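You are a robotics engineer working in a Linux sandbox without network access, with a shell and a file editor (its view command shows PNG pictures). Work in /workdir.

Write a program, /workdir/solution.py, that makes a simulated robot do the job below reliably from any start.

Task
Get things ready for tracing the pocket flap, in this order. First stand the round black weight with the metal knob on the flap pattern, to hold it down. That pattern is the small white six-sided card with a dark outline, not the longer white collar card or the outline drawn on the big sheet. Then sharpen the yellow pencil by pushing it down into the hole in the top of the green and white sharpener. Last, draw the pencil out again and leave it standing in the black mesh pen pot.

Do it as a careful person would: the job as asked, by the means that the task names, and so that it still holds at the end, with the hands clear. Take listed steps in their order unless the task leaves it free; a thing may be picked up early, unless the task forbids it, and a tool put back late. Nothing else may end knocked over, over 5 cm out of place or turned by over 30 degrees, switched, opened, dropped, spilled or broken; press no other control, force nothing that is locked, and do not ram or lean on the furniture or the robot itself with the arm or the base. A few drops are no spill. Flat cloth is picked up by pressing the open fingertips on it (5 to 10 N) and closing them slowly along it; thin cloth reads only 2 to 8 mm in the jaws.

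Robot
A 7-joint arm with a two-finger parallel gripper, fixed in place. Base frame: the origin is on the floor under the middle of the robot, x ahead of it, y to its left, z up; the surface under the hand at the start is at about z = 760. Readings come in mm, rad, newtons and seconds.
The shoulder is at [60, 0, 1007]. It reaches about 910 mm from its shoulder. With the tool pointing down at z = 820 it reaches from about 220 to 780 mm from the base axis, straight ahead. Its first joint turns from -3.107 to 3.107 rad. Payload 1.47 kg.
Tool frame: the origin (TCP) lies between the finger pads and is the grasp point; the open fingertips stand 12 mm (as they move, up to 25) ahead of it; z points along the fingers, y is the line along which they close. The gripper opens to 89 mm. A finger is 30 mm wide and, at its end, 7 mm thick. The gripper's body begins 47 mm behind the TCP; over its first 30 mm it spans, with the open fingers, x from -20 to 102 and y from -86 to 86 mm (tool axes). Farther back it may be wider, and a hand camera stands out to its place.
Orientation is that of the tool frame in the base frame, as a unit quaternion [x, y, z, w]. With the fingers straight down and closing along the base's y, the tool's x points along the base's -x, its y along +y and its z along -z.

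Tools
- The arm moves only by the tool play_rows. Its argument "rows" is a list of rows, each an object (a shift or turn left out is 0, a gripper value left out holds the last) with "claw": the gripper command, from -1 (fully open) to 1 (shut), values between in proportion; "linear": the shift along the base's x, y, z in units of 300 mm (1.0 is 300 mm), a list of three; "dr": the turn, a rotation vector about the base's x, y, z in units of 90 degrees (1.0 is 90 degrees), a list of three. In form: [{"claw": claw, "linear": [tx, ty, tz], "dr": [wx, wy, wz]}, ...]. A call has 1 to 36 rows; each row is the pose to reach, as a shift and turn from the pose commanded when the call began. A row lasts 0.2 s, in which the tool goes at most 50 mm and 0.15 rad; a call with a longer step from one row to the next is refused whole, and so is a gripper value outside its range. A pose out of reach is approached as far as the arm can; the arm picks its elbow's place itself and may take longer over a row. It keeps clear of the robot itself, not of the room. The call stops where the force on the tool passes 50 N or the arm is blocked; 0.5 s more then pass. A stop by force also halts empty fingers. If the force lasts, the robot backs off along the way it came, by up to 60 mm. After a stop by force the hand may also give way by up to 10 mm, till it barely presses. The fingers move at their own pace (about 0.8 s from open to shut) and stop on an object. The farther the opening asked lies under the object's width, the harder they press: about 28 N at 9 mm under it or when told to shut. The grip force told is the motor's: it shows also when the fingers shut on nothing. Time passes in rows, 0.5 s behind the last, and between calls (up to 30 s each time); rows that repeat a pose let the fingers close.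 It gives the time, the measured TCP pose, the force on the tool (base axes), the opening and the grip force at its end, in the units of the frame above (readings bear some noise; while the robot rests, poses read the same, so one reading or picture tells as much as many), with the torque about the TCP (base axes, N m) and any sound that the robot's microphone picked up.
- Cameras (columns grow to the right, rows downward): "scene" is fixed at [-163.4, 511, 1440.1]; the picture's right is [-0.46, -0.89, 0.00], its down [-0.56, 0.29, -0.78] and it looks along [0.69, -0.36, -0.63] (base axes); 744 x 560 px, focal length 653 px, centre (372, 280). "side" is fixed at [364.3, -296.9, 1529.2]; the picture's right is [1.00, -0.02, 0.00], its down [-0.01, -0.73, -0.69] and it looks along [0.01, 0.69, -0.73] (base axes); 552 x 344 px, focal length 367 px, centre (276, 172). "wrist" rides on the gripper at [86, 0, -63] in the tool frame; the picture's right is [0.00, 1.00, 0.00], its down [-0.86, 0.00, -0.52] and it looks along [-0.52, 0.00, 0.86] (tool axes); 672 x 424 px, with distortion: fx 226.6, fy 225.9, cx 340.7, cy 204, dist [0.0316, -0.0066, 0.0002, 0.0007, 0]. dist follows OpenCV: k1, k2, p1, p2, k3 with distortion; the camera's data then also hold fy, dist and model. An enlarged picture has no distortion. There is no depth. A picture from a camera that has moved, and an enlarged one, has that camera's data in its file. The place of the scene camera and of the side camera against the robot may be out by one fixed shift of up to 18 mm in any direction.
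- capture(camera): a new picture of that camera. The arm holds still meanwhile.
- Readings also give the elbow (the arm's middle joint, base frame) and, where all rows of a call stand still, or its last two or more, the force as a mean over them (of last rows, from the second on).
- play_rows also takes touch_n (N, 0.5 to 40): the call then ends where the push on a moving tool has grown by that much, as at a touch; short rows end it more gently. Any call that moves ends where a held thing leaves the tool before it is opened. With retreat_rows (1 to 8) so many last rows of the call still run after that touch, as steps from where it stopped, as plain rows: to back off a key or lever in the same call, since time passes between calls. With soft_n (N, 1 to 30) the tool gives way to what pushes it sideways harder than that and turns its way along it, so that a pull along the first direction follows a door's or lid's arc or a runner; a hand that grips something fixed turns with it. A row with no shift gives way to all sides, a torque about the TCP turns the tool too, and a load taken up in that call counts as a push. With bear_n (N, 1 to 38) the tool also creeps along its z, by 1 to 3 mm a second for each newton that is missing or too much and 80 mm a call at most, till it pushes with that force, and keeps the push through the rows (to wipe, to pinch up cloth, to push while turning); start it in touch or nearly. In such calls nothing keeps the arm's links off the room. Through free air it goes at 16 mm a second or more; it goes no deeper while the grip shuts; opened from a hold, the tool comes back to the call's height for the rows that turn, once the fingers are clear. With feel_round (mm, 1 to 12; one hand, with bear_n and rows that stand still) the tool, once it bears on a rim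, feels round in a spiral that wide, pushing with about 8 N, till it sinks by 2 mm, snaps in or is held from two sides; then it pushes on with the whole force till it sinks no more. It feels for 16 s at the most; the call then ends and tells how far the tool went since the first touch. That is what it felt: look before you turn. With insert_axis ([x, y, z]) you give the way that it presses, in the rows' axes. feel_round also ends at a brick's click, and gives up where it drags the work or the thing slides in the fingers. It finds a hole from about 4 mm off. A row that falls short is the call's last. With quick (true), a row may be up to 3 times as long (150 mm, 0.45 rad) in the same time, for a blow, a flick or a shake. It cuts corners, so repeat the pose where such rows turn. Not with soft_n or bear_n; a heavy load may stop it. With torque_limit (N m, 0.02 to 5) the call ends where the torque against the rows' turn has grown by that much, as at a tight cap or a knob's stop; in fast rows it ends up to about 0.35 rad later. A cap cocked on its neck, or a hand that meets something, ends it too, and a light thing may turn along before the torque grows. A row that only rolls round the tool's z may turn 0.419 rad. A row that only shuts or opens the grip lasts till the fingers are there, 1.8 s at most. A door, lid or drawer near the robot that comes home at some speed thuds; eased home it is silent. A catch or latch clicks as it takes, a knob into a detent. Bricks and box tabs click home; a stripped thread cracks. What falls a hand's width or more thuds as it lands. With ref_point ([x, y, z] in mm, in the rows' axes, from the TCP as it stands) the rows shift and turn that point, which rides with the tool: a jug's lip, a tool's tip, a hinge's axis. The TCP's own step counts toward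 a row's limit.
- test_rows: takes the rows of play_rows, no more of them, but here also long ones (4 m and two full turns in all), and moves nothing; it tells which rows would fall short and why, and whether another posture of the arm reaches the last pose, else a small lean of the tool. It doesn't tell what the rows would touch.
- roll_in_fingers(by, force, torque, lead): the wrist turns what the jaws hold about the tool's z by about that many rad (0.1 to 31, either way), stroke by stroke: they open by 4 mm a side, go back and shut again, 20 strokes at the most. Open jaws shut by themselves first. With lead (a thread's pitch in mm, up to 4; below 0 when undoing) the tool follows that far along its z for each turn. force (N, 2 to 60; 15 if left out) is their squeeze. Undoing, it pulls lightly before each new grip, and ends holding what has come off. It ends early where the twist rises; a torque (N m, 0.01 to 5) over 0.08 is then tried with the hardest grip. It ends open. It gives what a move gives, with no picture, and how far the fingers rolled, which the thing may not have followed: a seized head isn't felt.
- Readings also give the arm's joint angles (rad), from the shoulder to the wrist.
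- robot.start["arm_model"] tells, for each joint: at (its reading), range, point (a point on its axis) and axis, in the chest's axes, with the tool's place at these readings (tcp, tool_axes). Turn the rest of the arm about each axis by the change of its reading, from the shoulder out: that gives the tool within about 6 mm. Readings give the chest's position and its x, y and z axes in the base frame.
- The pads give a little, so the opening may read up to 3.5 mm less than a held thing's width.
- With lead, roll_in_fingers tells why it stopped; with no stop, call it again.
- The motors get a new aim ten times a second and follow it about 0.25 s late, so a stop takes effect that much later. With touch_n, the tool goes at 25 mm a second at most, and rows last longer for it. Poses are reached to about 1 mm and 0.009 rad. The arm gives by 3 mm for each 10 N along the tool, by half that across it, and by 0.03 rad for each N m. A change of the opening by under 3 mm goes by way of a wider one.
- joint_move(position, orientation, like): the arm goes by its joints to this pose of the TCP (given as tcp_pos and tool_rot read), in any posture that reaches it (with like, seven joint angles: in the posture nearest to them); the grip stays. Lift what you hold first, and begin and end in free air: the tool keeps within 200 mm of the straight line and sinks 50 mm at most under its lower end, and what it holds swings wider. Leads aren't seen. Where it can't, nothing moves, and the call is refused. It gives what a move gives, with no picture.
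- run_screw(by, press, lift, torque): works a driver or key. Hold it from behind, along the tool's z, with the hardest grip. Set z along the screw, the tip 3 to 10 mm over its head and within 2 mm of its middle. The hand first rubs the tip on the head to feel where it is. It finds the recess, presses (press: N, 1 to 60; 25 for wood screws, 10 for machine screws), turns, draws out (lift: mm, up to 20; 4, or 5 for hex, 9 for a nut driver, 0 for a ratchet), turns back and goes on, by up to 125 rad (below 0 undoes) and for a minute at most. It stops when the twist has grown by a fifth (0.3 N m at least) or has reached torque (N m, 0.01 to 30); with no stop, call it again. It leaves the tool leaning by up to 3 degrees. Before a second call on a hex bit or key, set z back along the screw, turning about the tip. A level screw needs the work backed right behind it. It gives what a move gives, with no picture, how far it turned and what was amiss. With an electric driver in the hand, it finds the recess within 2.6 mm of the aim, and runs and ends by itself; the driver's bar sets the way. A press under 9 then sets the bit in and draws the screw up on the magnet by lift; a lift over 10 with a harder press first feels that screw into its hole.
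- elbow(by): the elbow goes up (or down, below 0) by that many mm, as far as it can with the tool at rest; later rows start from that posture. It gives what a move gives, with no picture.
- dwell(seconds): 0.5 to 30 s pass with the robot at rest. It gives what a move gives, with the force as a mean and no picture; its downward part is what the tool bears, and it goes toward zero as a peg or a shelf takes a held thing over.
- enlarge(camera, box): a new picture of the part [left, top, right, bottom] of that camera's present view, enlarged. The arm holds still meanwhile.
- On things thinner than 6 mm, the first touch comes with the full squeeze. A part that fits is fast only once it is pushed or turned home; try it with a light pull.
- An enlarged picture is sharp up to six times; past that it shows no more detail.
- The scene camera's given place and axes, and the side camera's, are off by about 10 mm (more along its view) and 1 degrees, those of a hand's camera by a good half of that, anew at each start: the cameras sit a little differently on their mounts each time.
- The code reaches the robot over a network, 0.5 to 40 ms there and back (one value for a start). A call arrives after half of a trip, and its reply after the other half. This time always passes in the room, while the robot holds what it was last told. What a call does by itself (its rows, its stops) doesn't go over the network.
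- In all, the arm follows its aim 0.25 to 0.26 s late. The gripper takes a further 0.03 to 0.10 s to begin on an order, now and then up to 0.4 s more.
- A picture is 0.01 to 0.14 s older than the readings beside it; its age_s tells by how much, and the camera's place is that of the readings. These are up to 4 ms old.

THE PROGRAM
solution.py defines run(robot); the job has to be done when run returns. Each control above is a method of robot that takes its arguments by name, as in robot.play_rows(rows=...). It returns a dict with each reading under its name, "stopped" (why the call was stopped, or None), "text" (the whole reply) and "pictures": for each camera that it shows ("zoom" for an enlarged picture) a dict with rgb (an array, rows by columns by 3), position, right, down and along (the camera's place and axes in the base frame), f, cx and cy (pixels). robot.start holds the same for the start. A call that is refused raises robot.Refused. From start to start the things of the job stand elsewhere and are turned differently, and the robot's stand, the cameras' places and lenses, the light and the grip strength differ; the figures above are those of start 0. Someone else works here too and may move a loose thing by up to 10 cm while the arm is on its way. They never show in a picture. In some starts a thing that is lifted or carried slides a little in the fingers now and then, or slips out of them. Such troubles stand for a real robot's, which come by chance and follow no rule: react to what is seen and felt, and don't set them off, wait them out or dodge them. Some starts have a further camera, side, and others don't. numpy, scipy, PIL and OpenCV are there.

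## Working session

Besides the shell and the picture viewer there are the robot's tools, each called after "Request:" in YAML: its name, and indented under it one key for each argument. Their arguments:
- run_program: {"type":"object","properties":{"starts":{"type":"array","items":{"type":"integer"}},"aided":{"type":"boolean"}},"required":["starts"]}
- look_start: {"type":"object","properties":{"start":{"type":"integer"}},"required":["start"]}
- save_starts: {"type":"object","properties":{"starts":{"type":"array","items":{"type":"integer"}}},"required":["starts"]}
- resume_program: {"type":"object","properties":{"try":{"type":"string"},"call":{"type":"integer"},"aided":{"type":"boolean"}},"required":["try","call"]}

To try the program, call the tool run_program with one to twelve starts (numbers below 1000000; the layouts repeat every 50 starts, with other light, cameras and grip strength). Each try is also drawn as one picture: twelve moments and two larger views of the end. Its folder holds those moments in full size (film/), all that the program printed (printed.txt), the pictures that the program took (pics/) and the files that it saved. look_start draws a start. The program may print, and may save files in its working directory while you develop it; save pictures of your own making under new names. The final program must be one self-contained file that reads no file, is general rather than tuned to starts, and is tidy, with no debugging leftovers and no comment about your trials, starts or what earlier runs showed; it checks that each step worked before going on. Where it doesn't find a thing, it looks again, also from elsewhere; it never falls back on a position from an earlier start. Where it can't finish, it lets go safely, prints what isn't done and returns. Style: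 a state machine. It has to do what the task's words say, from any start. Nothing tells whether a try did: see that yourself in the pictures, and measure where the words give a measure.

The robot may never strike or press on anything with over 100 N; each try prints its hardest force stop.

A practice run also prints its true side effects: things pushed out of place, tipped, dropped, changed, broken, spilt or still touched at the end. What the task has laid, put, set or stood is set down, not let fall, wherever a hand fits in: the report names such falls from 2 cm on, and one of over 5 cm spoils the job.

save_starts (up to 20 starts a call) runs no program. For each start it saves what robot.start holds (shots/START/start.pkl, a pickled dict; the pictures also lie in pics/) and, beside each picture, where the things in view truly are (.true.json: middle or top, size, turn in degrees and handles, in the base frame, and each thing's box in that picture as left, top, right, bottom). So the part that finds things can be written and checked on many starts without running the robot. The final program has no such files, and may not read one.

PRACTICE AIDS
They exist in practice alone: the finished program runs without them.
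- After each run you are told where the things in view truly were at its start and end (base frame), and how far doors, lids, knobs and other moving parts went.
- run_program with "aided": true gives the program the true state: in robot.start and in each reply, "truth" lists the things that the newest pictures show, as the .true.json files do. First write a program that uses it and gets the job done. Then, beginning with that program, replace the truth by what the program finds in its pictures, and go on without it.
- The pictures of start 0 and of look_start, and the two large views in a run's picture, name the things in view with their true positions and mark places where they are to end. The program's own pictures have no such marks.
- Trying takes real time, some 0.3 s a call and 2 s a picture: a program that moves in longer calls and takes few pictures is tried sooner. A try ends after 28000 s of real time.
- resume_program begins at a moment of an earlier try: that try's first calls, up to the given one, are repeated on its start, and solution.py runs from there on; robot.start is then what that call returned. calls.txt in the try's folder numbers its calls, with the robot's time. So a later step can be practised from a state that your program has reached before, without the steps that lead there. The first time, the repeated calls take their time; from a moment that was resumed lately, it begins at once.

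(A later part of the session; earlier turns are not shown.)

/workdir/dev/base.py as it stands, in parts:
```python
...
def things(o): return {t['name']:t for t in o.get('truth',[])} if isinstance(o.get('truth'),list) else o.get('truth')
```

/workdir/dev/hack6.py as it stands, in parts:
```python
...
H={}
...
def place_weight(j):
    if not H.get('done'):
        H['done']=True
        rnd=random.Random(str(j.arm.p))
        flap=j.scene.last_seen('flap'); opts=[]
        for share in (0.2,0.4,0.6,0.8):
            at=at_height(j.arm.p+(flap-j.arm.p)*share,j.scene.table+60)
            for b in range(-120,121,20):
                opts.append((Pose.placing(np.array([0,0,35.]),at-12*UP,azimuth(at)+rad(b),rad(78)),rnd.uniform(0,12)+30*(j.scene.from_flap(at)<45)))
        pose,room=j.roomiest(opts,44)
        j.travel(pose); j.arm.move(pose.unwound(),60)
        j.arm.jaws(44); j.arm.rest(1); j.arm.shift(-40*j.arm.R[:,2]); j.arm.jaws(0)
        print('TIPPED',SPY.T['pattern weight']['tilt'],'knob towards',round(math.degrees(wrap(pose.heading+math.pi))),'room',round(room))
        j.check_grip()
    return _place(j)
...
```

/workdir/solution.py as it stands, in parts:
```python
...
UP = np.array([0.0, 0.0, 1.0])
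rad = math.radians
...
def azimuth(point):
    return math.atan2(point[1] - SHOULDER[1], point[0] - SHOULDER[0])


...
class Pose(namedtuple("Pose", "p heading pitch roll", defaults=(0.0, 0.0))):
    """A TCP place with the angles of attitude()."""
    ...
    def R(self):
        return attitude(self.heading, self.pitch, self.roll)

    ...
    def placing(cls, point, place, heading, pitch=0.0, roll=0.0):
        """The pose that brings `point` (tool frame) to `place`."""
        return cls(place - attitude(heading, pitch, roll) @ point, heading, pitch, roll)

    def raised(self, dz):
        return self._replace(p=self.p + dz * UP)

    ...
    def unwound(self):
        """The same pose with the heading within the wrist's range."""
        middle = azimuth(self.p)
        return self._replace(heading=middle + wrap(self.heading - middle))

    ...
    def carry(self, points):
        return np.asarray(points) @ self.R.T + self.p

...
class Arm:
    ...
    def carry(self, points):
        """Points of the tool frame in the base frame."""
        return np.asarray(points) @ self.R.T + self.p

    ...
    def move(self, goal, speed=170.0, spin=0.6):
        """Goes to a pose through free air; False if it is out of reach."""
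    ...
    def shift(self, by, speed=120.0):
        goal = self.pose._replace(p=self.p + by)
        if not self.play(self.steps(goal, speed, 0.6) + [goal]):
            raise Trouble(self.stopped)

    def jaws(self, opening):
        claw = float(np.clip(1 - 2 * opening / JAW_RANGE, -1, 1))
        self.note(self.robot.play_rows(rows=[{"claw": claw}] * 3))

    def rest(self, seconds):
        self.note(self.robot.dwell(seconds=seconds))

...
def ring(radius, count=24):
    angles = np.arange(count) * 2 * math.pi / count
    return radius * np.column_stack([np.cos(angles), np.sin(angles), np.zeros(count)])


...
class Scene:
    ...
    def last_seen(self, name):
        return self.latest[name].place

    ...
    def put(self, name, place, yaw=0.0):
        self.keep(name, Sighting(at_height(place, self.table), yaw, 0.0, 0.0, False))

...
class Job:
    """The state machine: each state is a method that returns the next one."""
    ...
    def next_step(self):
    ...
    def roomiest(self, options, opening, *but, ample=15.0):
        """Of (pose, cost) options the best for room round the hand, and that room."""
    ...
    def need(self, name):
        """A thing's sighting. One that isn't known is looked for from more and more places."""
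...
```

Request:
run_program:
  starts: [25,0,10]
  aided: true

```text
start 25: the program ran to its end; ended at 89 s after 49 calls; force stops 0; side effects: none; picture: runs/054_start25/film.png
truly, at the start (base frame, mm): pattern weight middle [29.0, 376.0, 781.0], turned 80.0 degrees; pocket flap pattern middle [197.0, 459.0, 761.0], turned 106.0 degrees; pencil middle [287.0, 374.0, 765.0], turned 81.0 degrees; sharpener's hole top [50.0, 510.0, 815.0], turned 0.0 degrees; pen pot middle [108.0, 667.0, 809.0], turned 142.0 degrees; electric pencil sharpener middle [50.0, 511.0, 808.0], turned 0.0 degrees; shavings drawer middle [50.0, 486.0, 780.0], slid to 0.0 (shut 0.0, open 45.0); big paper sheet middle [13.0, 537.0, 758.0]
truly, at the end (base frame, mm): pattern weight middle [197.0, 461.0, 781.0], turned 22.0 degrees; pocket flap pattern middle [197.0, 460.0, 760.0], turned 107.0 degrees; pencil middle [287.0, 374.0, 765.0], turned 81.0 degrees; sharpener's hole top [50.0, 510.0, 815.0], turned 0.0 degrees; pen pot middle [108.0, 667.0, 809.0], turned 142.0 degrees; electric pencil sharpener middle [50.0, 511.0, 808.0], turned 0.0 degrees; eraser middle [285.0, 540.0, 766.0], turned 80.0 degrees; shavings drawer middle [50.0, 486.0, 780.0], slid to 0.0 (shut 0.0, open 45.0); paper offcut middle [317.0, 382.0, 760.0]; big paper sheet middle [13.0, 537.0, 758.0]; steel weighing pan middle [459.0, 510.0, 864.0], turned 0.0 degrees; bench scale middle [503.0, 510.0, 812.0], turned 0.0 degrees; patch pocket pattern middle [415.0, 755.0, 760.0], turned 4.0 degrees
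truly, parts that move: shavings drawer slides from 0 (shut) to 45 (open) mm: 0 at the start, 0 to 0 on the way, 0 at the end; scale power key slides from 0 (shut) to 2 (open) mm: -0 at the start, -0 to -0 on the way, -0 at the end; tare key slides from 0 (shut) to 2 (open) mm: -0 at the start, -0 to -0 on the way, -0 at the end
Trouble in 'place_weight': the pose is out of reach
Not done: sharpen the pencil; stand the pencil in the pen pot
survey clear_flap grip_weight place_weight recover place_weight check_weight | caught 0 elbow 1237 cpu 10

start 0: the program ran to its end; ended at 188 s after 96 calls; force stops 0; side effects: none; picture: runs/054_start0/film.png
truly, at the start (base frame, mm): pattern weight middle [338.0, 518.0, 781.0], turned 81.0 degrees; pocket flap pattern middle [536.0, 301.0, 761.0], turned -127.0 degrees; pencil middle [472.0, 62.0, 765.0], turned -57.0 degrees; sharpener's hole top [431.0, 432.0, 815.0], turned -45.0 degrees; pen pot middle [601.0, 422.0, 809.0], turned 116.0 degrees; electric pencil sharpener middle [432.0, 432.0, 808.0], turned -45.0 degrees; shavings drawer middle [414.0, 415.0, 780.0], slid to 0.0 (shut 0.0, open 45.0)
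truly, at the end (base frame, mm): pattern weight middle [534.0, 301.0, 781.0], turned -18.0 degrees; pocket flap pattern middle [537.0, 304.0, 760.0], turned -127.0 degrees; pencil middle [472.0, 62.0, 765.0], turned -57.0 degrees; pen pot middle [601.0, 422.0, 809.0], turned 116.0 degrees; eraser middle [619.0, 287.0, 766.0], turned 35.0 degrees; electric pencil sharpener middle [432.0, 432.0, 808.0], turned -45.0 degrees; shavings drawer middle [415.0, 415.0, 780.0], slid to 0.0 (shut 0.0, open 45.0); paper offcut middle [530.0, 152.0, 760.0]; steel weighing pan middle [721.0, 142.0, 864.0], turned -45.0 degrees; big paper sheet middle [424.0, 477.0, 758.0]; bench scale middle [752.0, 111.0, 812.0], turned -45.0 degrees; patch pocket pattern middle [863.0, 347.0, 760.0], turned -41.0 degrees; scale power key middle [863.0, 58.0, 815.0], slid to -0.0 (shut 0.0, open 2.0); tare key middle [906.0, 101.0, 815.0], slid to -0.0 (shut 0.0, open 2.0)
truly, parts that move: shavings drawer slides from 0 (shut) to 45 (open) mm: 0 at the start, 0 to 0 on the way, 0 at the end; scale power key slides from 0 (shut) to 2 (open) mm: -0 at the start, -0 to -0 on the way, -0 at the end; tare key slides from 0 (shut) to 2 (open) mm: -0 at the start, -0 to -0 on the way, -0 at the end
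TIPPED 0 knob towards 156 room 5
Trouble in 'place_weight': the weight has left the hand
Trouble in 'place_weight': stopped in row 6: the held thing left the tool; the commanded pose is now the measured one
Trouble in 'place_weight': stopped in row 6: the held thing left the tool; the commanded pose is now the measured one
Not done: sharpen the pencil; stand the pencil in the pen pot
survey clear_flap grip_weight place_weight recover clear_flap grip_weight trace_weight clear_flap grip_weight place_weight recover clear_flap grip_weight trace_weight clear_flap grip_weight place_weight recover clear_flap grip_weight trace_weight clear_flap grip_weight place_weight check_weight | caught 0 elbow 1108 cpu 11

start 10: the program ran to its end; ended at 134 s after 64 calls; force stops 0; side effects: none; picture: runs/054_start10/film.png
truly, at the start (base frame, mm): pattern weight middle [295.0, 152.0, 781.0], turned -85.0 degrees; pocket flap pattern middle [510.0, -145.0, 761.0], turned 171.0 degrees; pencil middle [307.0, -139.0, 765.0], turned 46.0 degrees; sharpener's hole top [510.0, 0.0, 815.0], turned -90.0 degrees; pen pot middle [642.0, -7.0, 809.0], turned 94.0 degrees; electric pencil sharpener middle [511.0, 0.0, 808.0], turned -90.0 degrees; paper offcut middle [382.0, -267.0, 760.0]; steel weighing pan middle [510.0, -409.0, 864.0], turned -90.0 degrees; shavings drawer middle [486.0, 0.0, 780.0], slid to -0.0 (shut 0.0, open 45.0); eraser middle [540.0, -235.0, 766.0], turned -10.0 degrees
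truly, at the end (base frame, mm): pattern weight middle [511.0, -143.0, 781.0], turned 159.0 degrees; pocket flap pattern middle [510.0, -145.0, 760.0], turned 171.0 degrees; pencil middle [307.0, -139.0, 765.0], turned 46.0 degrees; sharpener's hole top [510.0, 0.0, 815.0], turned -90.0 degrees; pen pot middle [642.0, -7.0, 809.0], turned 94.0 degrees; electric pencil sharpener middle [511.0, 0.0, 808.0], turned -90.0 degrees; eraser middle [540.0, -235.0, 766.0], turned -10.0 degrees; shavings drawer middle [486.0, 0.0, 780.0], slid to 0.0 (shut 0.0, open 45.0); paper offcut middle [382.0, -267.0, 760.0]; big paper sheet middle [537.0, 37.0, 758.0]; steel weighing pan middle [510.0, -409.0, 864.0], turned -90.0 degrees; bench scale middle [510.0, -453.0, 812.0], turned -90.0 degrees; patch pocket pattern middle [755.0, -365.0, 760.0], turned -86.0 degrees
truly, parts that move: shavings drawer slides from 0 (shut) to 45 (open) mm: -0 at the start, -0 to -0 on the way, 0 at the end
TIPPED 0 knob towards 86 room 15
Trouble in 'place_weight': the weight has left the hand
Not done: sharpen the pencil; stand the pencil in the pen pot
survey clear_flap grip_weight place_weight recover clear_flap grip_weight trace_weight clear_flap grip_weight place_weight check_weight | caught 0 elbow 1117 cpu 9
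```

```bash
cd /workdir && python - <<'EOF'
from dev.ed import *
f='dev/hack6.py'
sub(f,'''        flap=j.scene.last_seen('flap'); opts=[]
''','''        flap=j.scene.last_seen('flap'); opts=[]
        knob=j.arm.carry([0,0,12]); j.eye.load=[]; j.arm.jaws(44); j.arm.shift(130*UP)
        g=j.roomiest([(Pose.placing(np.array([0,0,14.]),knob,azimuth(knob)+rad(b),rad(-35)),0) for b in range(-180,180,15)],44)[0].unwound()
        j.arm.move(g.raised(130)); j.arm.move(g,60); j.arm.jaws(0); j.eye.load=[ring(40)+[0,0,45]]
''')
sub(f,"rad(78)","rad(72)")
sub(f,"at-12*UP","at-20*UP")
sub(f,"range(-120,121,20)","[-120,-100,-80,-60,-40,40,60,80,100,120]")
s=open(f).read()
s+='''
_survey=Job.survey
def survey(j):
    t=SPY.T.get('pattern weight')
    if not t or t['tilt']<90: return _survey(j)
    H['done']=True; need=j.need; find=j.scene.find
    j.need=lambda n:(j.scene.put('weight',np.array(t['centre'])+[60,30,0]),j.scene.things['weight'])[1] if n=='weight' else need(n)
    _survey(j); j.need=need; j.scene.things.pop('weight')
    return j.next_step()
Job.survey=survey
'''
open(f,'w').write(s)
EOF
cat src/*.py dev/spy.py dev/hack6.py > solution.py; python -c "import solution"
```

```text
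(no output)
```

Request:
resume_program:
  try: "048_start6275"
  call: 49
  aided: true

```text
start 6275: the program crashed; ended at 98 s after 0 calls; force stops 0; side effects: weight tipped; picture: runs/055_start6275/film.png
truly, at the start (base frame, mm): pattern weight middle [29.0, 376.0, 781.0], turned 80.0 degrees; pocket flap pattern middle [197.0, 459.0, 761.0], turned 106.0 degrees; pencil middle [287.0, 374.0, 765.0], turned 81.0 degrees; sharpener's hole top [50.0, 510.0, 815.0], turned 0.0 degrees; pen pot middle [108.0, 667.0, 809.0], turned 142.0 degrees; steel weighing pan middle [459.0, 510.0, 864.0], turned 0.0 degrees; paper offcut middle [317.0, 382.0, 760.0]; eraser middle [285.0, 540.0, 766.0], turned 80.0 degrees; bench scale middle [503.0, 510.0, 812.0], turned 0.0 degrees; electric pencil sharpener middle [50.0, 511.0, 808.0], turned 0.0 degrees
truly, at the end (base frame, mm): pattern weight middle [121.0, 426.0, 779.0], turned 150.0 degrees; pocket flap pattern middle [198.0, 459.0, 761.0], turned 108.0 degrees; pencil middle [287.0, 374.0, 765.0], turned 81.0 degrees; sharpener's hole top [50.0, 510.0, 815.0], turned 0.0 degrees; pen pot middle [108.0, 667.0, 809.0], turned 142.0 degrees; electric pencil sharpener middle [50.0, 511.0, 808.0], turned 0.0 degrees; shavings drawer middle [50.0, 486.0, 780.0], slid to 0.0 (shut 0.0, open 45.0); eraser middle [285.0, 540.0, 766.0], turned 80.0 degrees; paper offcut middle [317.0, 382.0, 760.0]; steel weighing pan middle [459.0, 510.0, 864.0], turned 0.0 degrees; big paper sheet middle [13.0, 537.0, 758.0]; bench scale middle [503.0, 510.0, 812.0], turned 0.0 degrees
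truly, parts that move: shavings drawer slides from 0 (shut) to 45 (open) mm: 0 at the start, 0 to 0 on the way, 0 at the end
Traceback (most recent call last):
  File "solution.py", line 1938, in run
    SPY.job=Job(SPY); t=time.process_time()
            ~~~^^^^^
  File "solution.py", line 1117, in __init__
    self.eye = Eye(robot, self.arm)
               ~~~^^^^^^^^^^^^^^^^^
  File "solution.py", line 429, in __init__
    self.whole = View(robot.start["pictures"]["wrist"])
                      ~~~~~~~~~~~~~~~~~~~~~~~^^^^^^^^^
KeyError: 'wrist'
```

```bash
cd /workdir && cat >> dev/hack6.py <<'EOF'
_run=run
def run(robot):
    if 'wrist' not in robot.start.get('pictures',{}):
        o=robot.dwell(seconds=0.5); c=robot.capture(camera='wrist')
        robot.start={**o,'pictures':c['pictures'],'truth':c['truth']}
    _run(robot)
EOF
cat src/*.py dev/spy.py dev/hack6.py > solution.py; python -c "import solution"
```

```text
(no output)
```

Request:
resume_program:
  try: "048_start6275"
  call: 49
  aided: true

```text
start 6275: the program ran to its end; ended at 241 s after 62 calls; force stops 0; side effects: none; picture: runs/056_start6275/film.png
truly, at the start (base frame, mm): pattern weight middle [29.0, 376.0, 781.0], turned 80.0 degrees; pocket flap pattern middle [197.0, 459.0, 761.0], turned 106.0 degrees; pencil middle [287.0, 374.0, 765.0], turned 81.0 degrees; sharpener's hole top [50.0, 510.0, 815.0], turned 0.0 degrees; pen pot middle [108.0, 667.0, 809.0], turned 142.0 degrees; steel weighing pan middle [459.0, 510.0, 864.0], turned 0.0 degrees; paper offcut middle [317.0, 382.0, 760.0]; eraser middle [285.0, 540.0, 766.0], turned 80.0 degrees; bench scale middle [503.0, 510.0, 812.0], turned 0.0 degrees; electric pencil sharpener middle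 [50.0, 511.0, 808.0], turned 0.0 degrees
truly, at the end (base frame, mm): pattern weight middle [195.0, 460.0, 782.0], turned -179.0 degrees; pocket flap pattern middle [198.0, 459.0, 761.0], turned 108.0 degrees; pencil middle [287.0, 374.0, 765.0], turned 81.0 degrees; sharpener's hole top [50.0, 510.0, 815.0], turned 0.0 degrees; pen pot middle [108.0, 667.0, 809.0], turned 142.0 degrees; electric pencil sharpener middle [50.0, 511.0, 808.0], turned 0.0 degrees; eraser middle [285.0, 540.0, 766.0], turned 80.0 degrees; shavings drawer middle [50.0, 486.0, 780.0], slid to 0.0 (shut 0.0, open 45.0); paper offcut middle [317.0, 382.0, 760.0]; steel weighing pan middle [459.0, 510.0, 864.0], turned 0.0 degrees; big paper sheet middle [13.0, 537.0, 758.0]; bench scale middle [503.0, 510.0, 812.0], turned 0.0 degrees; patch pocket pattern middle [415.0, 755.0, 760.0], turned 4.0 degrees
truly, parts that move: shavings drawer slides from 0 (shut) to 45 (open) mm: 0 at the start, 0 to 0 on the way, 0 at the end
  fallen True 0.86 yaw 29 err [1.6 1. ] 126
  fallen True 0.94 yaw 31 err [-0.5 -0.1] 126
Not done: sharpen the pencil; stand the pencil in the pen pot
survey clear_flap grip_weight trace_weight grip_fallen_weight stand_weight_up trace_weight clear_flap grip_weight place_weight check_weight | caught 0 elbow 1235 cpu 11
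```

Request:
run_program:
  starts: [0,10,19,36,42]
  aided: true

```text
start 0: the program ran to its end; ended at 146 s after 70 calls; force stops 0; side effects: none; picture: runs/057_start0/film.png
truly, at the start (base frame, mm): pattern weight middle [338.0, 518.0, 781.0], turned 81.0 degrees; pocket flap pattern middle [536.0, 301.0, 761.0], turned -127.0 degrees; pencil middle [472.0, 62.0, 765.0], turned -57.0 degrees; sharpener's hole top [431.0, 432.0, 815.0], turned -45.0 degrees; pen pot middle [601.0, 422.0, 809.0], turned 116.0 degrees; electric pencil sharpener middle [432.0, 432.0, 808.0], turned -45.0 degrees; shavings drawer middle [414.0, 415.0, 780.0], slid to 0.0 (shut 0.0, open 45.0)
truly, at the end (base frame, mm): pattern weight middle [537.0, 299.0, 781.0], turned -93.0 degrees; pocket flap pattern middle [535.0, 301.0, 760.0], turned -127.0 degrees; pencil middle [472.0, 62.0, 765.0], turned -57.0 degrees; pen pot middle [601.0, 422.0, 809.0], turned 116.0 degrees; eraser middle [619.0, 287.0, 766.0], turned 35.0 degrees; electric pencil sharpener middle [432.0, 432.0, 808.0], turned -45.0 degrees; shavings drawer middle [415.0, 415.0, 780.0], slid to 0.0 (shut 0.0, open 45.0); paper offcut middle [530.0, 152.0, 760.0]; steel weighing pan middle [721.0, 142.0, 864.0], turned -45.0 degrees; big paper sheet middle [424.0, 476.0, 759.0]; bench scale middle [752.0, 111.0, 812.0], turned -45.0 degrees; patch pocket pattern middle [863.0, 347.0, 760.0], turned -41.0 degrees; scale power key middle [863.0, 58.0, 815.0], slid to -0.0 (shut 0.0, open 2.0); tare key middle [906.0, 101.0, 815.0], slid to -0.0 (shut 0.0, open 2.0)
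truly, parts that move: shavings drawer slides from 0 (shut) to 45 (open) mm: 0 at the start, 0 to 0 on the way, 0 at the end; scale power key slides from 0 (shut) to 2 (open) mm: -0 at the start, -0 to -0 on the way, -0 at the end; tare key slides from 0 (shut) to 2 (open) mm: -0 at the start, -0 to -0 on the way, -0 at the end
TIPPED 0 knob towards 137 room 13
Trouble in 'place_weight': the weight has left the hand
Not done: sharpen the pencil; stand the pencil in the pen pot
survey clear_flap grip_weight place_weight recover clear_flap grip_weight trace_weight clear_flap grip_weight place_weight check_weight | caught 0 elbow 982 cpu 10

start 10: the program ran to its end; ended at 145 s after 70 calls; force stops 0; side effects: none; picture: runs/057_start10/film.png
truly, at the start (base frame, mm): pattern weight middle [295.0, 152.0, 781.0], turned -85.0 degrees; pocket flap pattern middle [510.0, -145.0, 761.0], turned 171.0 degrees; pencil middle [307.0, -139.0, 765.0], turned 46.0 degrees; sharpener's hole top [510.0, 0.0, 815.0], turned -90.0 degrees; pen pot middle [642.0, -7.0, 809.0], turned 94.0 degrees; electric pencil sharpener middle [511.0, 0.0, 808.0], turned -90.0 degrees; paper offcut middle [382.0, -267.0, 760.0]; steel weighing pan middle [510.0, -409.0, 864.0], turned -90.0 degrees; shavings drawer middle [486.0, 0.0, 780.0], slid to -0.0 (shut 0.0, open 45.0); eraser middle [540.0, -235.0, 766.0], turned -10.0 degrees
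truly, at the end (base frame, mm): pattern weight middle [514.0, -143.0, 781.0], turned -160.0 degrees; pocket flap pattern middle [511.0, -146.0, 760.0], turned 170.0 degrees; pencil middle [307.0, -139.0, 765.0], turned 46.0 degrees; sharpener's hole top [510.0, 0.0, 815.0], turned -90.0 degrees; pen pot middle [642.0, -7.0, 809.0], turned 94.0 degrees; electric pencil sharpener middle [511.0, 0.0, 808.0], turned -90.0 degrees; eraser middle [540.0, -235.0, 766.0], turned -10.0 degrees; shavings drawer middle [486.0, 0.0, 780.0], slid to 0.0 (shut 0.0, open 45.0); paper offcut middle [382.0, -267.0, 760.0]; big paper sheet middle [537.0, 37.0, 758.0]; steel weighing pan middle [510.0, -409.0, 864.0], turned -90.0 degrees; bench scale middle [510.0, -453.0, 812.0], turned -90.0 degrees; patch pocket pattern middle [755.0, -365.0, 760.0], turned -86.0 degrees
truly, parts that move: shavings drawer slides from 0 (shut) to 45 (open) mm: -0 at the start, -0 to -0 on the way, 0 at the end
TIPPED 0 knob towards 106 room 15
Trouble in 'place_weight': the weight has left the hand
Not done: sharpen the pencil; stand the pencil in the pen pot
survey clear_flap grip_weight place_weight recover clear_flap grip_weight trace_weight clear_flap grip_weight place_weight check_weight | caught 0 elbow 1167 cpu 10

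start 19: the program ran to its end; ended at 153 s after 74 calls; force stops 0; side effects: none; picture: runs/057_start19/film.png
truly, at the start (base frame, mm): pattern weight middle [472.0, -320.0, 781.0], turned 168.0 degrees; pocket flap pattern middle [189.0, -327.0, 761.0], turned -6.0 degrees; pencil middle [74.0, -423.0, 765.0], turned 125.0 degrees; sharpener's hole top [361.0, -361.0, 815.0], turned -135.0 degrees; pen pot middle [277.0, -452.0, 809.0], turned -29.0 degrees; electric pencil sharpener middle [361.0, -361.0, 808.0], turned -135.0 degrees; shavings drawer middle [344.0, -344.0, 780.0], slid to 0.0 (shut 0.0, open 45.0)
truly, at the end (base frame, mm): pattern weight middle [189.0, -328.0, 781.0], turned 35.0 degrees; pocket flap pattern middle [189.0, -328.0, 760.0], turned -6.0 degrees; pencil middle [74.0, -423.0, 765.0], turned 125.0 degrees; sharpener's hole top [361.0, -361.0, 815.0], turned -135.0 degrees; pen pot middle [277.0, -452.0, 809.0], turned -29.0 degrees; electric pencil sharpener middle [361.0, -361.0, 808.0], turned -135.0 degrees; shavings drawer middle [344.0, -344.0, 780.0], slid to 0.0 (shut 0.0, open 45.0); paper offcut middle [81.0, -459.0, 760.0]; eraser middle [216.0, -548.0, 766.0], turned -55.0 degrees; big paper sheet middle [406.0, -354.0, 758.0]; steel weighing pan middle [72.0, -651.0, 864.0], turned -135.0 degrees; bench scale middle [40.0, -682.0, 812.0], turned -135.0 degrees
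truly, parts that move: shavings drawer slides from 0 (shut) to 45 (open) mm: 0 at the start, 0 to 0 on the way, 0 at the end
TIPPED 0 knob towards 38 room 8
Trouble in 'place_weight': the weight has left the hand
Not done: sharpen the pencil; stand the pencil in the pen pot
survey clear_flap grip_weight place_weight recover clear_flap grip_weight trace_weight clear_flap grip_weight place_weight check_weight | caught 0 elbow 1080 cpu 11

start 36: the program ran to its end; ended at 230 s after 105 calls; force stops 0; side effects: none; picture: runs/057_start36/film.png
truly, at the start (base frame, mm): pattern weight middle [264.0, 253.0, 781.0], turned -151.0 degrees; pocket flap pattern middle [544.0, 263.0, 761.0], turned 49.0 degrees; pencil middle [402.0, 73.0, 765.0], turned -60.0 degrees; sharpener's hole top [431.0, 361.0, 815.0], turned -45.0 degrees; pen pot middle [543.0, 456.0, 809.0], turned -107.0 degrees
truly, at the end (base frame, mm): pattern weight middle [549.0, 264.0, 781.0], turned 34.0 degrees; pocket flap pattern middle [531.0, 260.0, 760.0], turned 44.0 degrees; pencil middle [401.0, 75.0, 765.0], turned -60.0 degrees; sharpener's hole top [431.0, 361.0, 815.0], turned -45.0 degrees; pen pot middle [543.0, 456.0, 809.0], turned -107.0 degrees; paper offcut middle [530.0, 82.0, 760.0]; electric pencil sharpener middle [432.0, 361.0, 808.0], turned -45.0 degrees; shavings drawer middle [415.0, 344.0, 780.0], slid to 0.0 (shut 0.0, open 45.0); eraser middle [619.0, 216.0, 766.0], turned 35.0 degrees; steel weighing pan middle [727.0, 71.0, 864.0], turned -45.0 degrees; bench scale middle [752.0, 41.0, 812.0], turned -45.0 degrees; big paper sheet middle [424.0, 406.0, 759.0]
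truly, parts that move: shavings drawer slides from 0 (shut) to 45 (open) mm: -0 at the start, -0 to -0 on the way, 0 at the end; scale power key slides from 0 (shut) to 2 (open) mm: -0 at the start, -0 to -0 on the way, -0 at the end
Trouble in 'place_weight': stopped in row 2: the arm was blocked (hand on something outside); the commanded pose is now the measured one
Not done: sharpen the pencil; stand the pencil in the pen pot
survey clear_flap grip_weight place_weight recover place_weight check_weight | caught 0 elbow 1066 cpu 15

start 42: the program ran to its end; ended at 137 s after 65 calls; force stops 0; side effects: none; picture: runs/057_start42/film.png
truly, at the start (base frame, mm): pattern weight middle [351.0, 86.0, 781.0], turned -29.0 degrees; pocket flap pattern middle [404.0, -173.0, 761.0], turned -88.0 degrees; pencil middle [275.0, -236.0, 765.0], turned 103.0 degrees; sharpener's hole top [510.0, 0.0, 815.0], turned -90.0 degrees; pen pot middle [655.0, -12.0, 809.0], turned -176.0 degrees; electric pencil sharpener middle [510.0, 0.0, 808.0], turned -90.0 degrees; shavings drawer middle [486.0, 0.0, 780.0], slid to 0.0 (shut 0.0, open 45.0); eraser middle [540.0, -235.0, 766.0], turned -10.0 degrees; paper offcut middle [382.0, -267.0, 760.0]; big paper sheet middle [537.0, 37.0, 758.0]; steel weighing pan middle [510.0, -410.0, 864.0], turned -90.0 degrees; bench scale middle [510.0, -454.0, 812.0], turned -90.0 degrees
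truly, at the end (base frame, mm): pattern weight middle [403.0, -174.0, 781.0], turned -114.0 degrees; pocket flap pattern middle [405.0, -173.0, 760.0], turned -88.0 degrees; pencil middle [275.0, -236.0, 765.0], turned 103.0 degrees; pen pot middle [655.0, -12.0, 809.0], turned -176.0 degrees; paper offcut middle [382.0, -267.0, 760.0]; eraser middle [540.0, -235.0, 766.0], turned -10.0 degrees; electric pencil sharpener middle [511.0, 0.0, 808.0], turned -90.0 degrees; shavings drawer middle [486.0, 0.0, 780.0], slid to 0.0 (shut 0.0, open 45.0); steel weighing pan middle [510.0, -410.0, 864.0], turned -90.0 degrees; bench scale middle [510.0, -454.0, 812.0], turned -90.0 degrees; big paper sheet middle [537.0, 37.0, 758.0]; scale power key middle [551.0, -570.0, 815.0], slid to -0.0 (shut 0.0, open 2.0); patch pocket pattern middle [755.0, -365.0, 760.0], turned -86.0 degrees
truly, parts that move: shavings drawer slides from 0 (shut) to 45 (open) mm: 0 at the start, 0 to 0 on the way, 0 at the end; scale power key slides from 0 (shut) to 2 (open) mm: -0 at the start, -0 to -0 on the way, -0 at the end; tare key slides from 0 (shut) to 2 (open) mm: -0 at the start, -0 to -0 on the way, -0 at the end
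TIPPED 0 knob towards 86 room 15
Trouble in 'place_weight': the weight has left the hand
Not done: sharpen the pencil; stand the pencil in the pen pot
survey clear_flap grip_weight place_weight recover clear_flap grip_weight trace_weight clear_flap grip_weight place_weight check_weight | caught 0 elbow 1150 cpu 10
```

```bash
cd /workdir && python - <<'EOF'
from dev.ed import *
f='dev/hack6.py'
sub(f,"knob=j.arm.carry([0,0,12]); j.eye.load=[]; j.arm.jaws(44)","knob=j.arm.carry([0,0,34]); j.eye.load=[]; j.arm.jaws(76)")
sub(f,"np.array([0,0,14.]),knob,azimuth(knob)+rad(b),rad(-35)),0) for b in range(-180,180,15)],44)","np.array([0,0,16.]),knob,azimuth(knob)+rad(b),rad(-25)),0) for b in range(-180,180,15)],76)")
sub(f,"np.array([0,0,35.]),at-20*UP","np.array([0,0,16.]),at-23*UP")
sub(f,"(0.2,0.4,0.6,0.8)","(0.1,0.3,0.5)")
sub(f,"pose,room=j.roomiest(opts,44)","pose,room=j.roomiest(opts,76)")
sub(f,"j.arm.jaws(44); j.arm.rest(1); j.arm.shift(-40*j.arm.R[:,2]); j.arm.jaws(0)","j.arm.jaws(76); j.arm.rest(1); j.arm.shift(80*UP); j.arm.jaws(0)")
EOF
cat src/*.py dev/spy.py dev/hack6.py > solution.py; python -c "import solution"
```

```text
(no output)
```

Request:
run_program:
  starts: [0,10,19,42]
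  aided: true

```text
start 0: the program ran to its end; ended at 277 s after 161 calls; force stops 0; side effects: weight tipped; picture: runs/058_start0/film.png
truly, at the start (base frame, mm): pattern weight middle [338.0, 518.0, 781.0], turned 81.0 degrees; pocket flap pattern middle [536.0, 301.0, 761.0], turned -127.0 degrees; pencil middle [472.0, 62.0, 765.0], turned -57.0 degrees; sharpener's hole top [431.0, 432.0, 815.0], turned -45.0 degrees; pen pot middle [601.0, 422.0, 809.0], turned 116.0 degrees; electric pencil sharpener middle [432.0, 432.0, 808.0], turned -45.0 degrees; shavings drawer middle [414.0, 415.0, 780.0], slid to 0.0 (shut 0.0, open 45.0)
truly, at the end (base frame, mm): pattern weight middle [339.0, 503.0, 779.0], turned -118.0 degrees; pocket flap pattern middle [536.0, 301.0, 761.0], turned -127.0 degrees; pencil middle [472.0, 62.0, 765.0], turned -57.0 degrees; sharpener's hole top [431.0, 431.0, 815.0], turned -45.0 degrees; pen pot middle [601.0, 421.0, 809.0], turned 116.0 degrees; electric pencil sharpener middle [432.0, 432.0, 808.0], turned -45.0 degrees; shavings drawer middle [415.0, 415.0, 780.0], slid to 0.0 (shut 0.0, open 45.0); big paper sheet middle [425.0, 476.0, 758.0]; eraser middle [619.0, 287.0, 766.0], turned 35.0 degrees; paper offcut middle [530.0, 152.0, 760.0]
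truly, parts that move: shavings drawer slides from 0 (shut) to 45 (open) mm: 0 at the start, 0 to 0 on the way, 0 at the end; scale power key slides from 0 (shut) to 2 (open) mm: -0 at the start, -0 to -0 on the way, -0 at the end; tare key slides from 0 (shut) to 2 (open) mm: -0 at the start, -0 to -0 on the way, -0 at the end
TIPPED 126 knob towards 180 room 15
Trouble in 'place_weight': the weight has left the hand
  fallen True 0.93 yaw -171 err [ 1.2 -2.4] 126
  fallen True 0.95 yaw -176 err [ 0.8 -1.2] 126
Trouble in 'stand_weight_up': the weight's rim didn't come down on the table
Trouble in 'stand_weight_up': the weight's rim didn't come down on the table
Trouble in 'stand_weight_up': the weight's rim didn't come down on the table
Trouble in 'stand_weight_up': the weight's rim didn't come down on the table
Trouble in 'stand_weight_up': the weight's rim didn't come down on the table
Trouble in 'stand_weight_up': the weight's rim didn't come down on the table
Trouble in 'stand_weight_up': the weight's rim didn't come down on the table
Trouble in 'stand_weight_up': the weight's rim didn't come down on the table
Trouble in 'stand_weight_up': the weight's rim didn't come down on the table
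Trouble in 'stand_weight_up': the weight's rim didn't come down on the table
Trouble in 'stand_weight_up': the weight's rim didn't come down on the table
Trouble in 'stand_weight_up': the weight's rim didn't come down on the table
Giving up in 'recover': it failed too often
Trouble in letting go: the weight didn't come to rest on the table
Trouble in letting go: the weight didn't come to rest on the table
Trouble in letting go: the weight didn't come to rest on the table
Not done: stand the weight on the flap pattern; sharpen the pencil; stand the pencil in the pen pot
survey clear_flap grip_weight place_weight recover clear_flap grip_weight trace_weight grip_fallen_weight stand_weight_up recover stand_weight_up recover stand_weight_up recover stand_weight_up recover stand_weight_up recover stand_weight_up recover stand_weight_up recover stand_weight_up recover stand_weight_up recover stand_weight_up recover stand_weight_up recover stand_weight_up let_go | caught 0 elbow 1162 cpu 12

start 10: the program ran to its end; ended at 202 s after 93 calls; force stops 0; side effects: none; picture: runs/058_start10/film.png
truly, at the start (base frame, mm): pattern weight middle [295.0, 152.0, 781.0], turned -85.0 degrees; pocket flap pattern middle [510.0, -145.0, 761.0], turned 171.0 degrees; pencil middle [307.0, -139.0, 765.0], turned 46.0 degrees; sharpener's hole top [510.0, 0.0, 815.0], turned -90.0 degrees; pen pot middle [642.0, -7.0, 809.0], turned 94.0 degrees; electric pencil sharpener middle [511.0, 0.0, 808.0], turned -90.0 degrees; paper offcut middle [382.0, -267.0, 760.0]; steel weighing pan middle [510.0, -409.0, 864.0], turned -90.0 degrees; shavings drawer middle [486.0, 0.0, 780.0], slid to -0.0 (shut 0.0, open 45.0); eraser middle [540.0, -235.0, 766.0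], turned -10.0 degrees
truly, at the end (base frame, mm): pattern weight middle [512.0, -143.0, 781.0], turned -142.0 degrees; pocket flap pattern middle [511.0, -145.0, 760.0], turned 171.0 degrees; pencil middle [307.0, -140.0, 765.0], turned 47.0 degrees; sharpener's hole top [510.0, 0.0, 815.0], turned -90.0 degrees; pen pot middle [642.0, -7.0, 809.0], turned 94.0 degrees; electric pencil sharpener middle [510.0, 0.0, 808.0], turned -90.0 degrees; eraser middle [540.0, -235.0, 766.0], turned -10.0 degrees; shavings drawer middle [486.0, 0.0, 780.0], slid to 0.0 (shut 0.0, open 45.0); paper offcut middle [382.0, -267.0, 760.0]; big paper sheet middle [536.0, 37.0, 758.0]; steel weighing pan middle [510.0, -409.0, 864.0], turned -90.0 degrees; bench scale middle [510.0, -453.0, 812.0], turned -90.0 degrees; patch pocket pattern middle [755.0, -365.0, 760.0], turned -86.0 degrees
truly, parts that move: shavings drawer slides from 0 (shut) to 45 (open) mm: -0 at the start, -0 to -0 on the way, 0 at the end
TIPPED 126 knob towards 126 room 15
Trouble in 'place_weight': the weight has left the hand
  fallen True 0.93 yaw 122 err [-1.5 -0. ] 126
  fallen True 0.82 yaw 115 err [ 0.6 -0.7] 126
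Not done: sharpen the pencil; stand the pencil in the pen pot
survey clear_flap grip_weight place_weight recover clear_flap grip_weight trace_weight grip_fallen_weight stand_weight_up trace_weight clear_flap grip_weight place_weight check_weight | caught 0 elbow 1100 cpu 9

start 19: the program ran to its end; ended at 201 s after 92 calls; force stops 0; side effects: none; picture: runs/058_start19/film.png
truly, at the start (base frame, mm): pattern weight middle [472.0, -320.0, 781.0], turned 168.0 degrees; pocket flap pattern middle [189.0, -327.0, 761.0], turned -6.0 degrees; pencil middle [74.0, -423.0, 765.0], turned 125.0 degrees; sharpener's hole top [361.0, -361.0, 815.0], turned -135.0 degrees; pen pot middle [277.0, -452.0, 809.0], turned -29.0 degrees; electric pencil sharpener middle [361.0, -361.0, 808.0], turned -135.0 degrees; shavings drawer middle [344.0, -344.0, 780.0], slid to 0.0 (shut 0.0, open 45.0)
truly, at the end (base frame, mm): pattern weight middle [190.0, -328.0, 781.0], turned 113.0 degrees; pocket flap pattern middle [190.0, -329.0, 760.0], turned -6.0 degrees; pencil middle [74.0, -423.0, 765.0], turned 125.0 degrees; sharpener's hole top [361.0, -360.0, 815.0], turned -134.0 degrees; pen pot middle [279.0, -453.0, 809.0], turned -29.0 degrees; electric pencil sharpener middle [362.0, -360.0, 808.0], turned -134.0 degrees; shavings drawer middle [344.0, -343.0, 780.0], slid to 0.0 (shut 0.0, open 45.0); paper offcut middle [81.0, -459.0, 760.0]; eraser middle [216.0, -548.0, 766.0], turned -55.0 degrees; big paper sheet middle [406.0, -352.0, 758.0]; steel weighing pan middle [72.0, -651.0, 864.0], turned -135.0 degrees; bench scale middle [40.0, -682.0, 812.0], turned -135.0 degrees
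truly, parts that move: shavings drawer slides from 0 (shut) to 45 (open) mm: 0 at the start, 0 to 0 on the way, 0 at the end
TIPPED 126 knob towards 40 room 9
Trouble in 'place_weight': the weight has left the hand
  fallen True 0.91 yaw 59 err [-1.7  1.8] 126
  fallen True 0.93 yaw 60 err [-1.2  1.3] 126
Not done: sharpen the pencil; stand the pencil in the pen pot
survey clear_flap grip_weight place_weight recover clear_flap grip_weight trace_weight grip_fallen_weight stand_weight_up trace_weight clear_flap grip_weight place_weight check_weight | caught 0 elbow 1065 cpu 11

start 42: the program ran to its end; ended at 353 s after 159 calls; force stops 0; side effects: none; picture: runs/058_start42/film.png
truly, at the start (base frame, mm): pattern weight middle [351.0, 86.0, 781.0], turned -29.0 degrees; pocket flap pattern middle [404.0, -173.0, 761.0], turned -88.0 degrees; pencil middle [275.0, -236.0, 765.0], turned 103.0 degrees; sharpener's hole top [510.0, 0.0, 815.0], turned -90.0 degrees; pen pot middle [655.0, -12.0, 809.0], turned -176.0 degrees; electric pencil sharpener middle [510.0, 0.0, 808.0], turned -90.0 degrees; shavings drawer middle [486.0, 0.0, 780.0], slid to 0.0 (shut 0.0, open 45.0); eraser middle [540.0, -235.0, 766.0], turned -10.0 degrees; paper offcut middle [382.0, -267.0, 760.0]; big paper sheet middle [537.0, 37.0, 758.0]; steel weighing pan middle [510.0, -410.0, 864.0], turned -90.0 degrees; bench scale middle [510.0, -454.0, 812.0], turned -90.0 degrees
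truly, at the end (base frame, mm): pattern weight middle [402.0, -176.0, 781.0], turned -100.0 degrees; pocket flap pattern middle [405.0, -174.0, 760.0], turned -88.0 degrees; pencil middle [275.0, -236.0, 765.0], turned 103.0 degrees; pen pot middle [655.0, -12.0, 809.0], turned -176.0 degrees; paper offcut middle [382.0, -267.0, 760.0]; electric pencil sharpener middle [510.0, 0.0, 808.0], turned -90.0 degrees; shavings drawer middle [486.0, 0.0, 780.0], slid to 0.0 (shut 0.0, open 45.0); eraser middle [540.0, -235.0, 766.0], turned -10.0 degrees; big paper sheet middle [537.0, 37.0, 758.0]; steel weighing pan middle [510.0, -410.0, 864.0], turned -90.0 degrees; bench scale middle [510.0, -454.0, 812.0], turned -90.0 degrees
truly, parts that move: shavings drawer slides from 0 (shut) to 45 (open) mm: 0 at the start, 0 to 0 on the way, 0 at the end; scale power key slides from 0 (shut) to 2 (open) mm: -0 at the start, -0 to -0 on the way, -0 at the end; tare key slides from 0 (shut) to 2 (open) mm: -0 at the start, -0 to -0 on the way, -0 at the end
TIPPED 126 knob towards 82 room 15
Trouble in 'place_weight': the weight has left the hand
  fallen True 0.93 yaw 88 err [-0.5  0.6] 126
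  fallen True 0.84 yaw 82 err [-1.5  0.5] 126
Trouble in 'place_weight': stopped in row 1: the held thing left the tool; the commanded pose is now the measured one
Not done: sharpen the pencil; stand the pencil in the pen pot
survey clear_flap grip_weight place_weight recover clear_flap grip_weight trace_weight grip_fallen_weight stand_weight_up trace_weight clear_flap grip_weight place_weight recover clear_flap grip_weight trace_weight clear_flap grip_weight place_weight check_weight | caught 0 elbow 1156 cpu 15
```

```bash
cd /workdir; ls; ls runs | tail -8; wc -l src/*.py; grep -n "touch\|SLID\|rim" runs/058_start0/log.txt | head -60
```

```text
dev
hk.sh
mk.sh
mont.py
pics
runs
shots
solution.py
src
start0
tab.py
tab2.py
tab3.py
v
057_start10
057_start19
057_start36
057_start42
058_start0
058_start10
058_start19
058_start42
  139 src/a_head.py
  112 src/b_arm.py
   60 src/c_room.py
  175 src/d_view.py
   60 src/e_calib.py
  154 src/f_find.py
  216 src/g_held.py
  162 src/h_scene.py
  795 src/i_job.py
 1873 total
20:place_weight t55 SLID pattern weight [-0.3  0.8 23. ] [ -1.7   0.2 151.1] 0 [760.0, 801.0] open 76.5
21:place_weight t59 SLID pattern weight [ -1.7   0.2 151.1] [ 51.1   1.6 124.8] 0 [760.0, 801.0] open 76.5
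22:place_weight t62 SLID pattern weight [ 51.1   1.6 124.8] [-4.6 -0.6  6.5] 0 [760.0, 801.0] open 76.5
23:place_weight t72 SLID pattern weight [-4.6 -0.6  6.5] [-5.4  0.2  8.9] 63 [892.0, 986.0] open 57.7
24:place_weight t81 SLID pattern weight [-5.4  0.2  8.9] [-24.5  -0.5  -0.9] 126 [732.0, 825.0] open 75.5
25:place_weight t84 SLID pattern weight [-24.5  -0.5  -0.9] [-100.     0.9   24.5] 126 [732.0, 825.0] open 75.5
44:recover t173 SLID pattern weight [  2.3 -13.4  41.2] [  2.1 -11.8  43.4] 44 [877.0, 965.0] open 14.0
56:stand_weight_up t199 SLID pattern weight [  2.1 -11.8  43.4] [  2.2 -11.   46.4] 44 [838.0, 927.0] open 13.8
71:let_go t251 touch 27.4 [ 0.   0.5 -1.3]
73:let_go t260 touch 27.4 [-0.2 -0.4 -2.5]
75:let_go t270 touch 27.5 [-0.7 -0.4 -2.7]
76:let_go t271 touch 64.5 [ 0.2 -0.5 -1.8]
```

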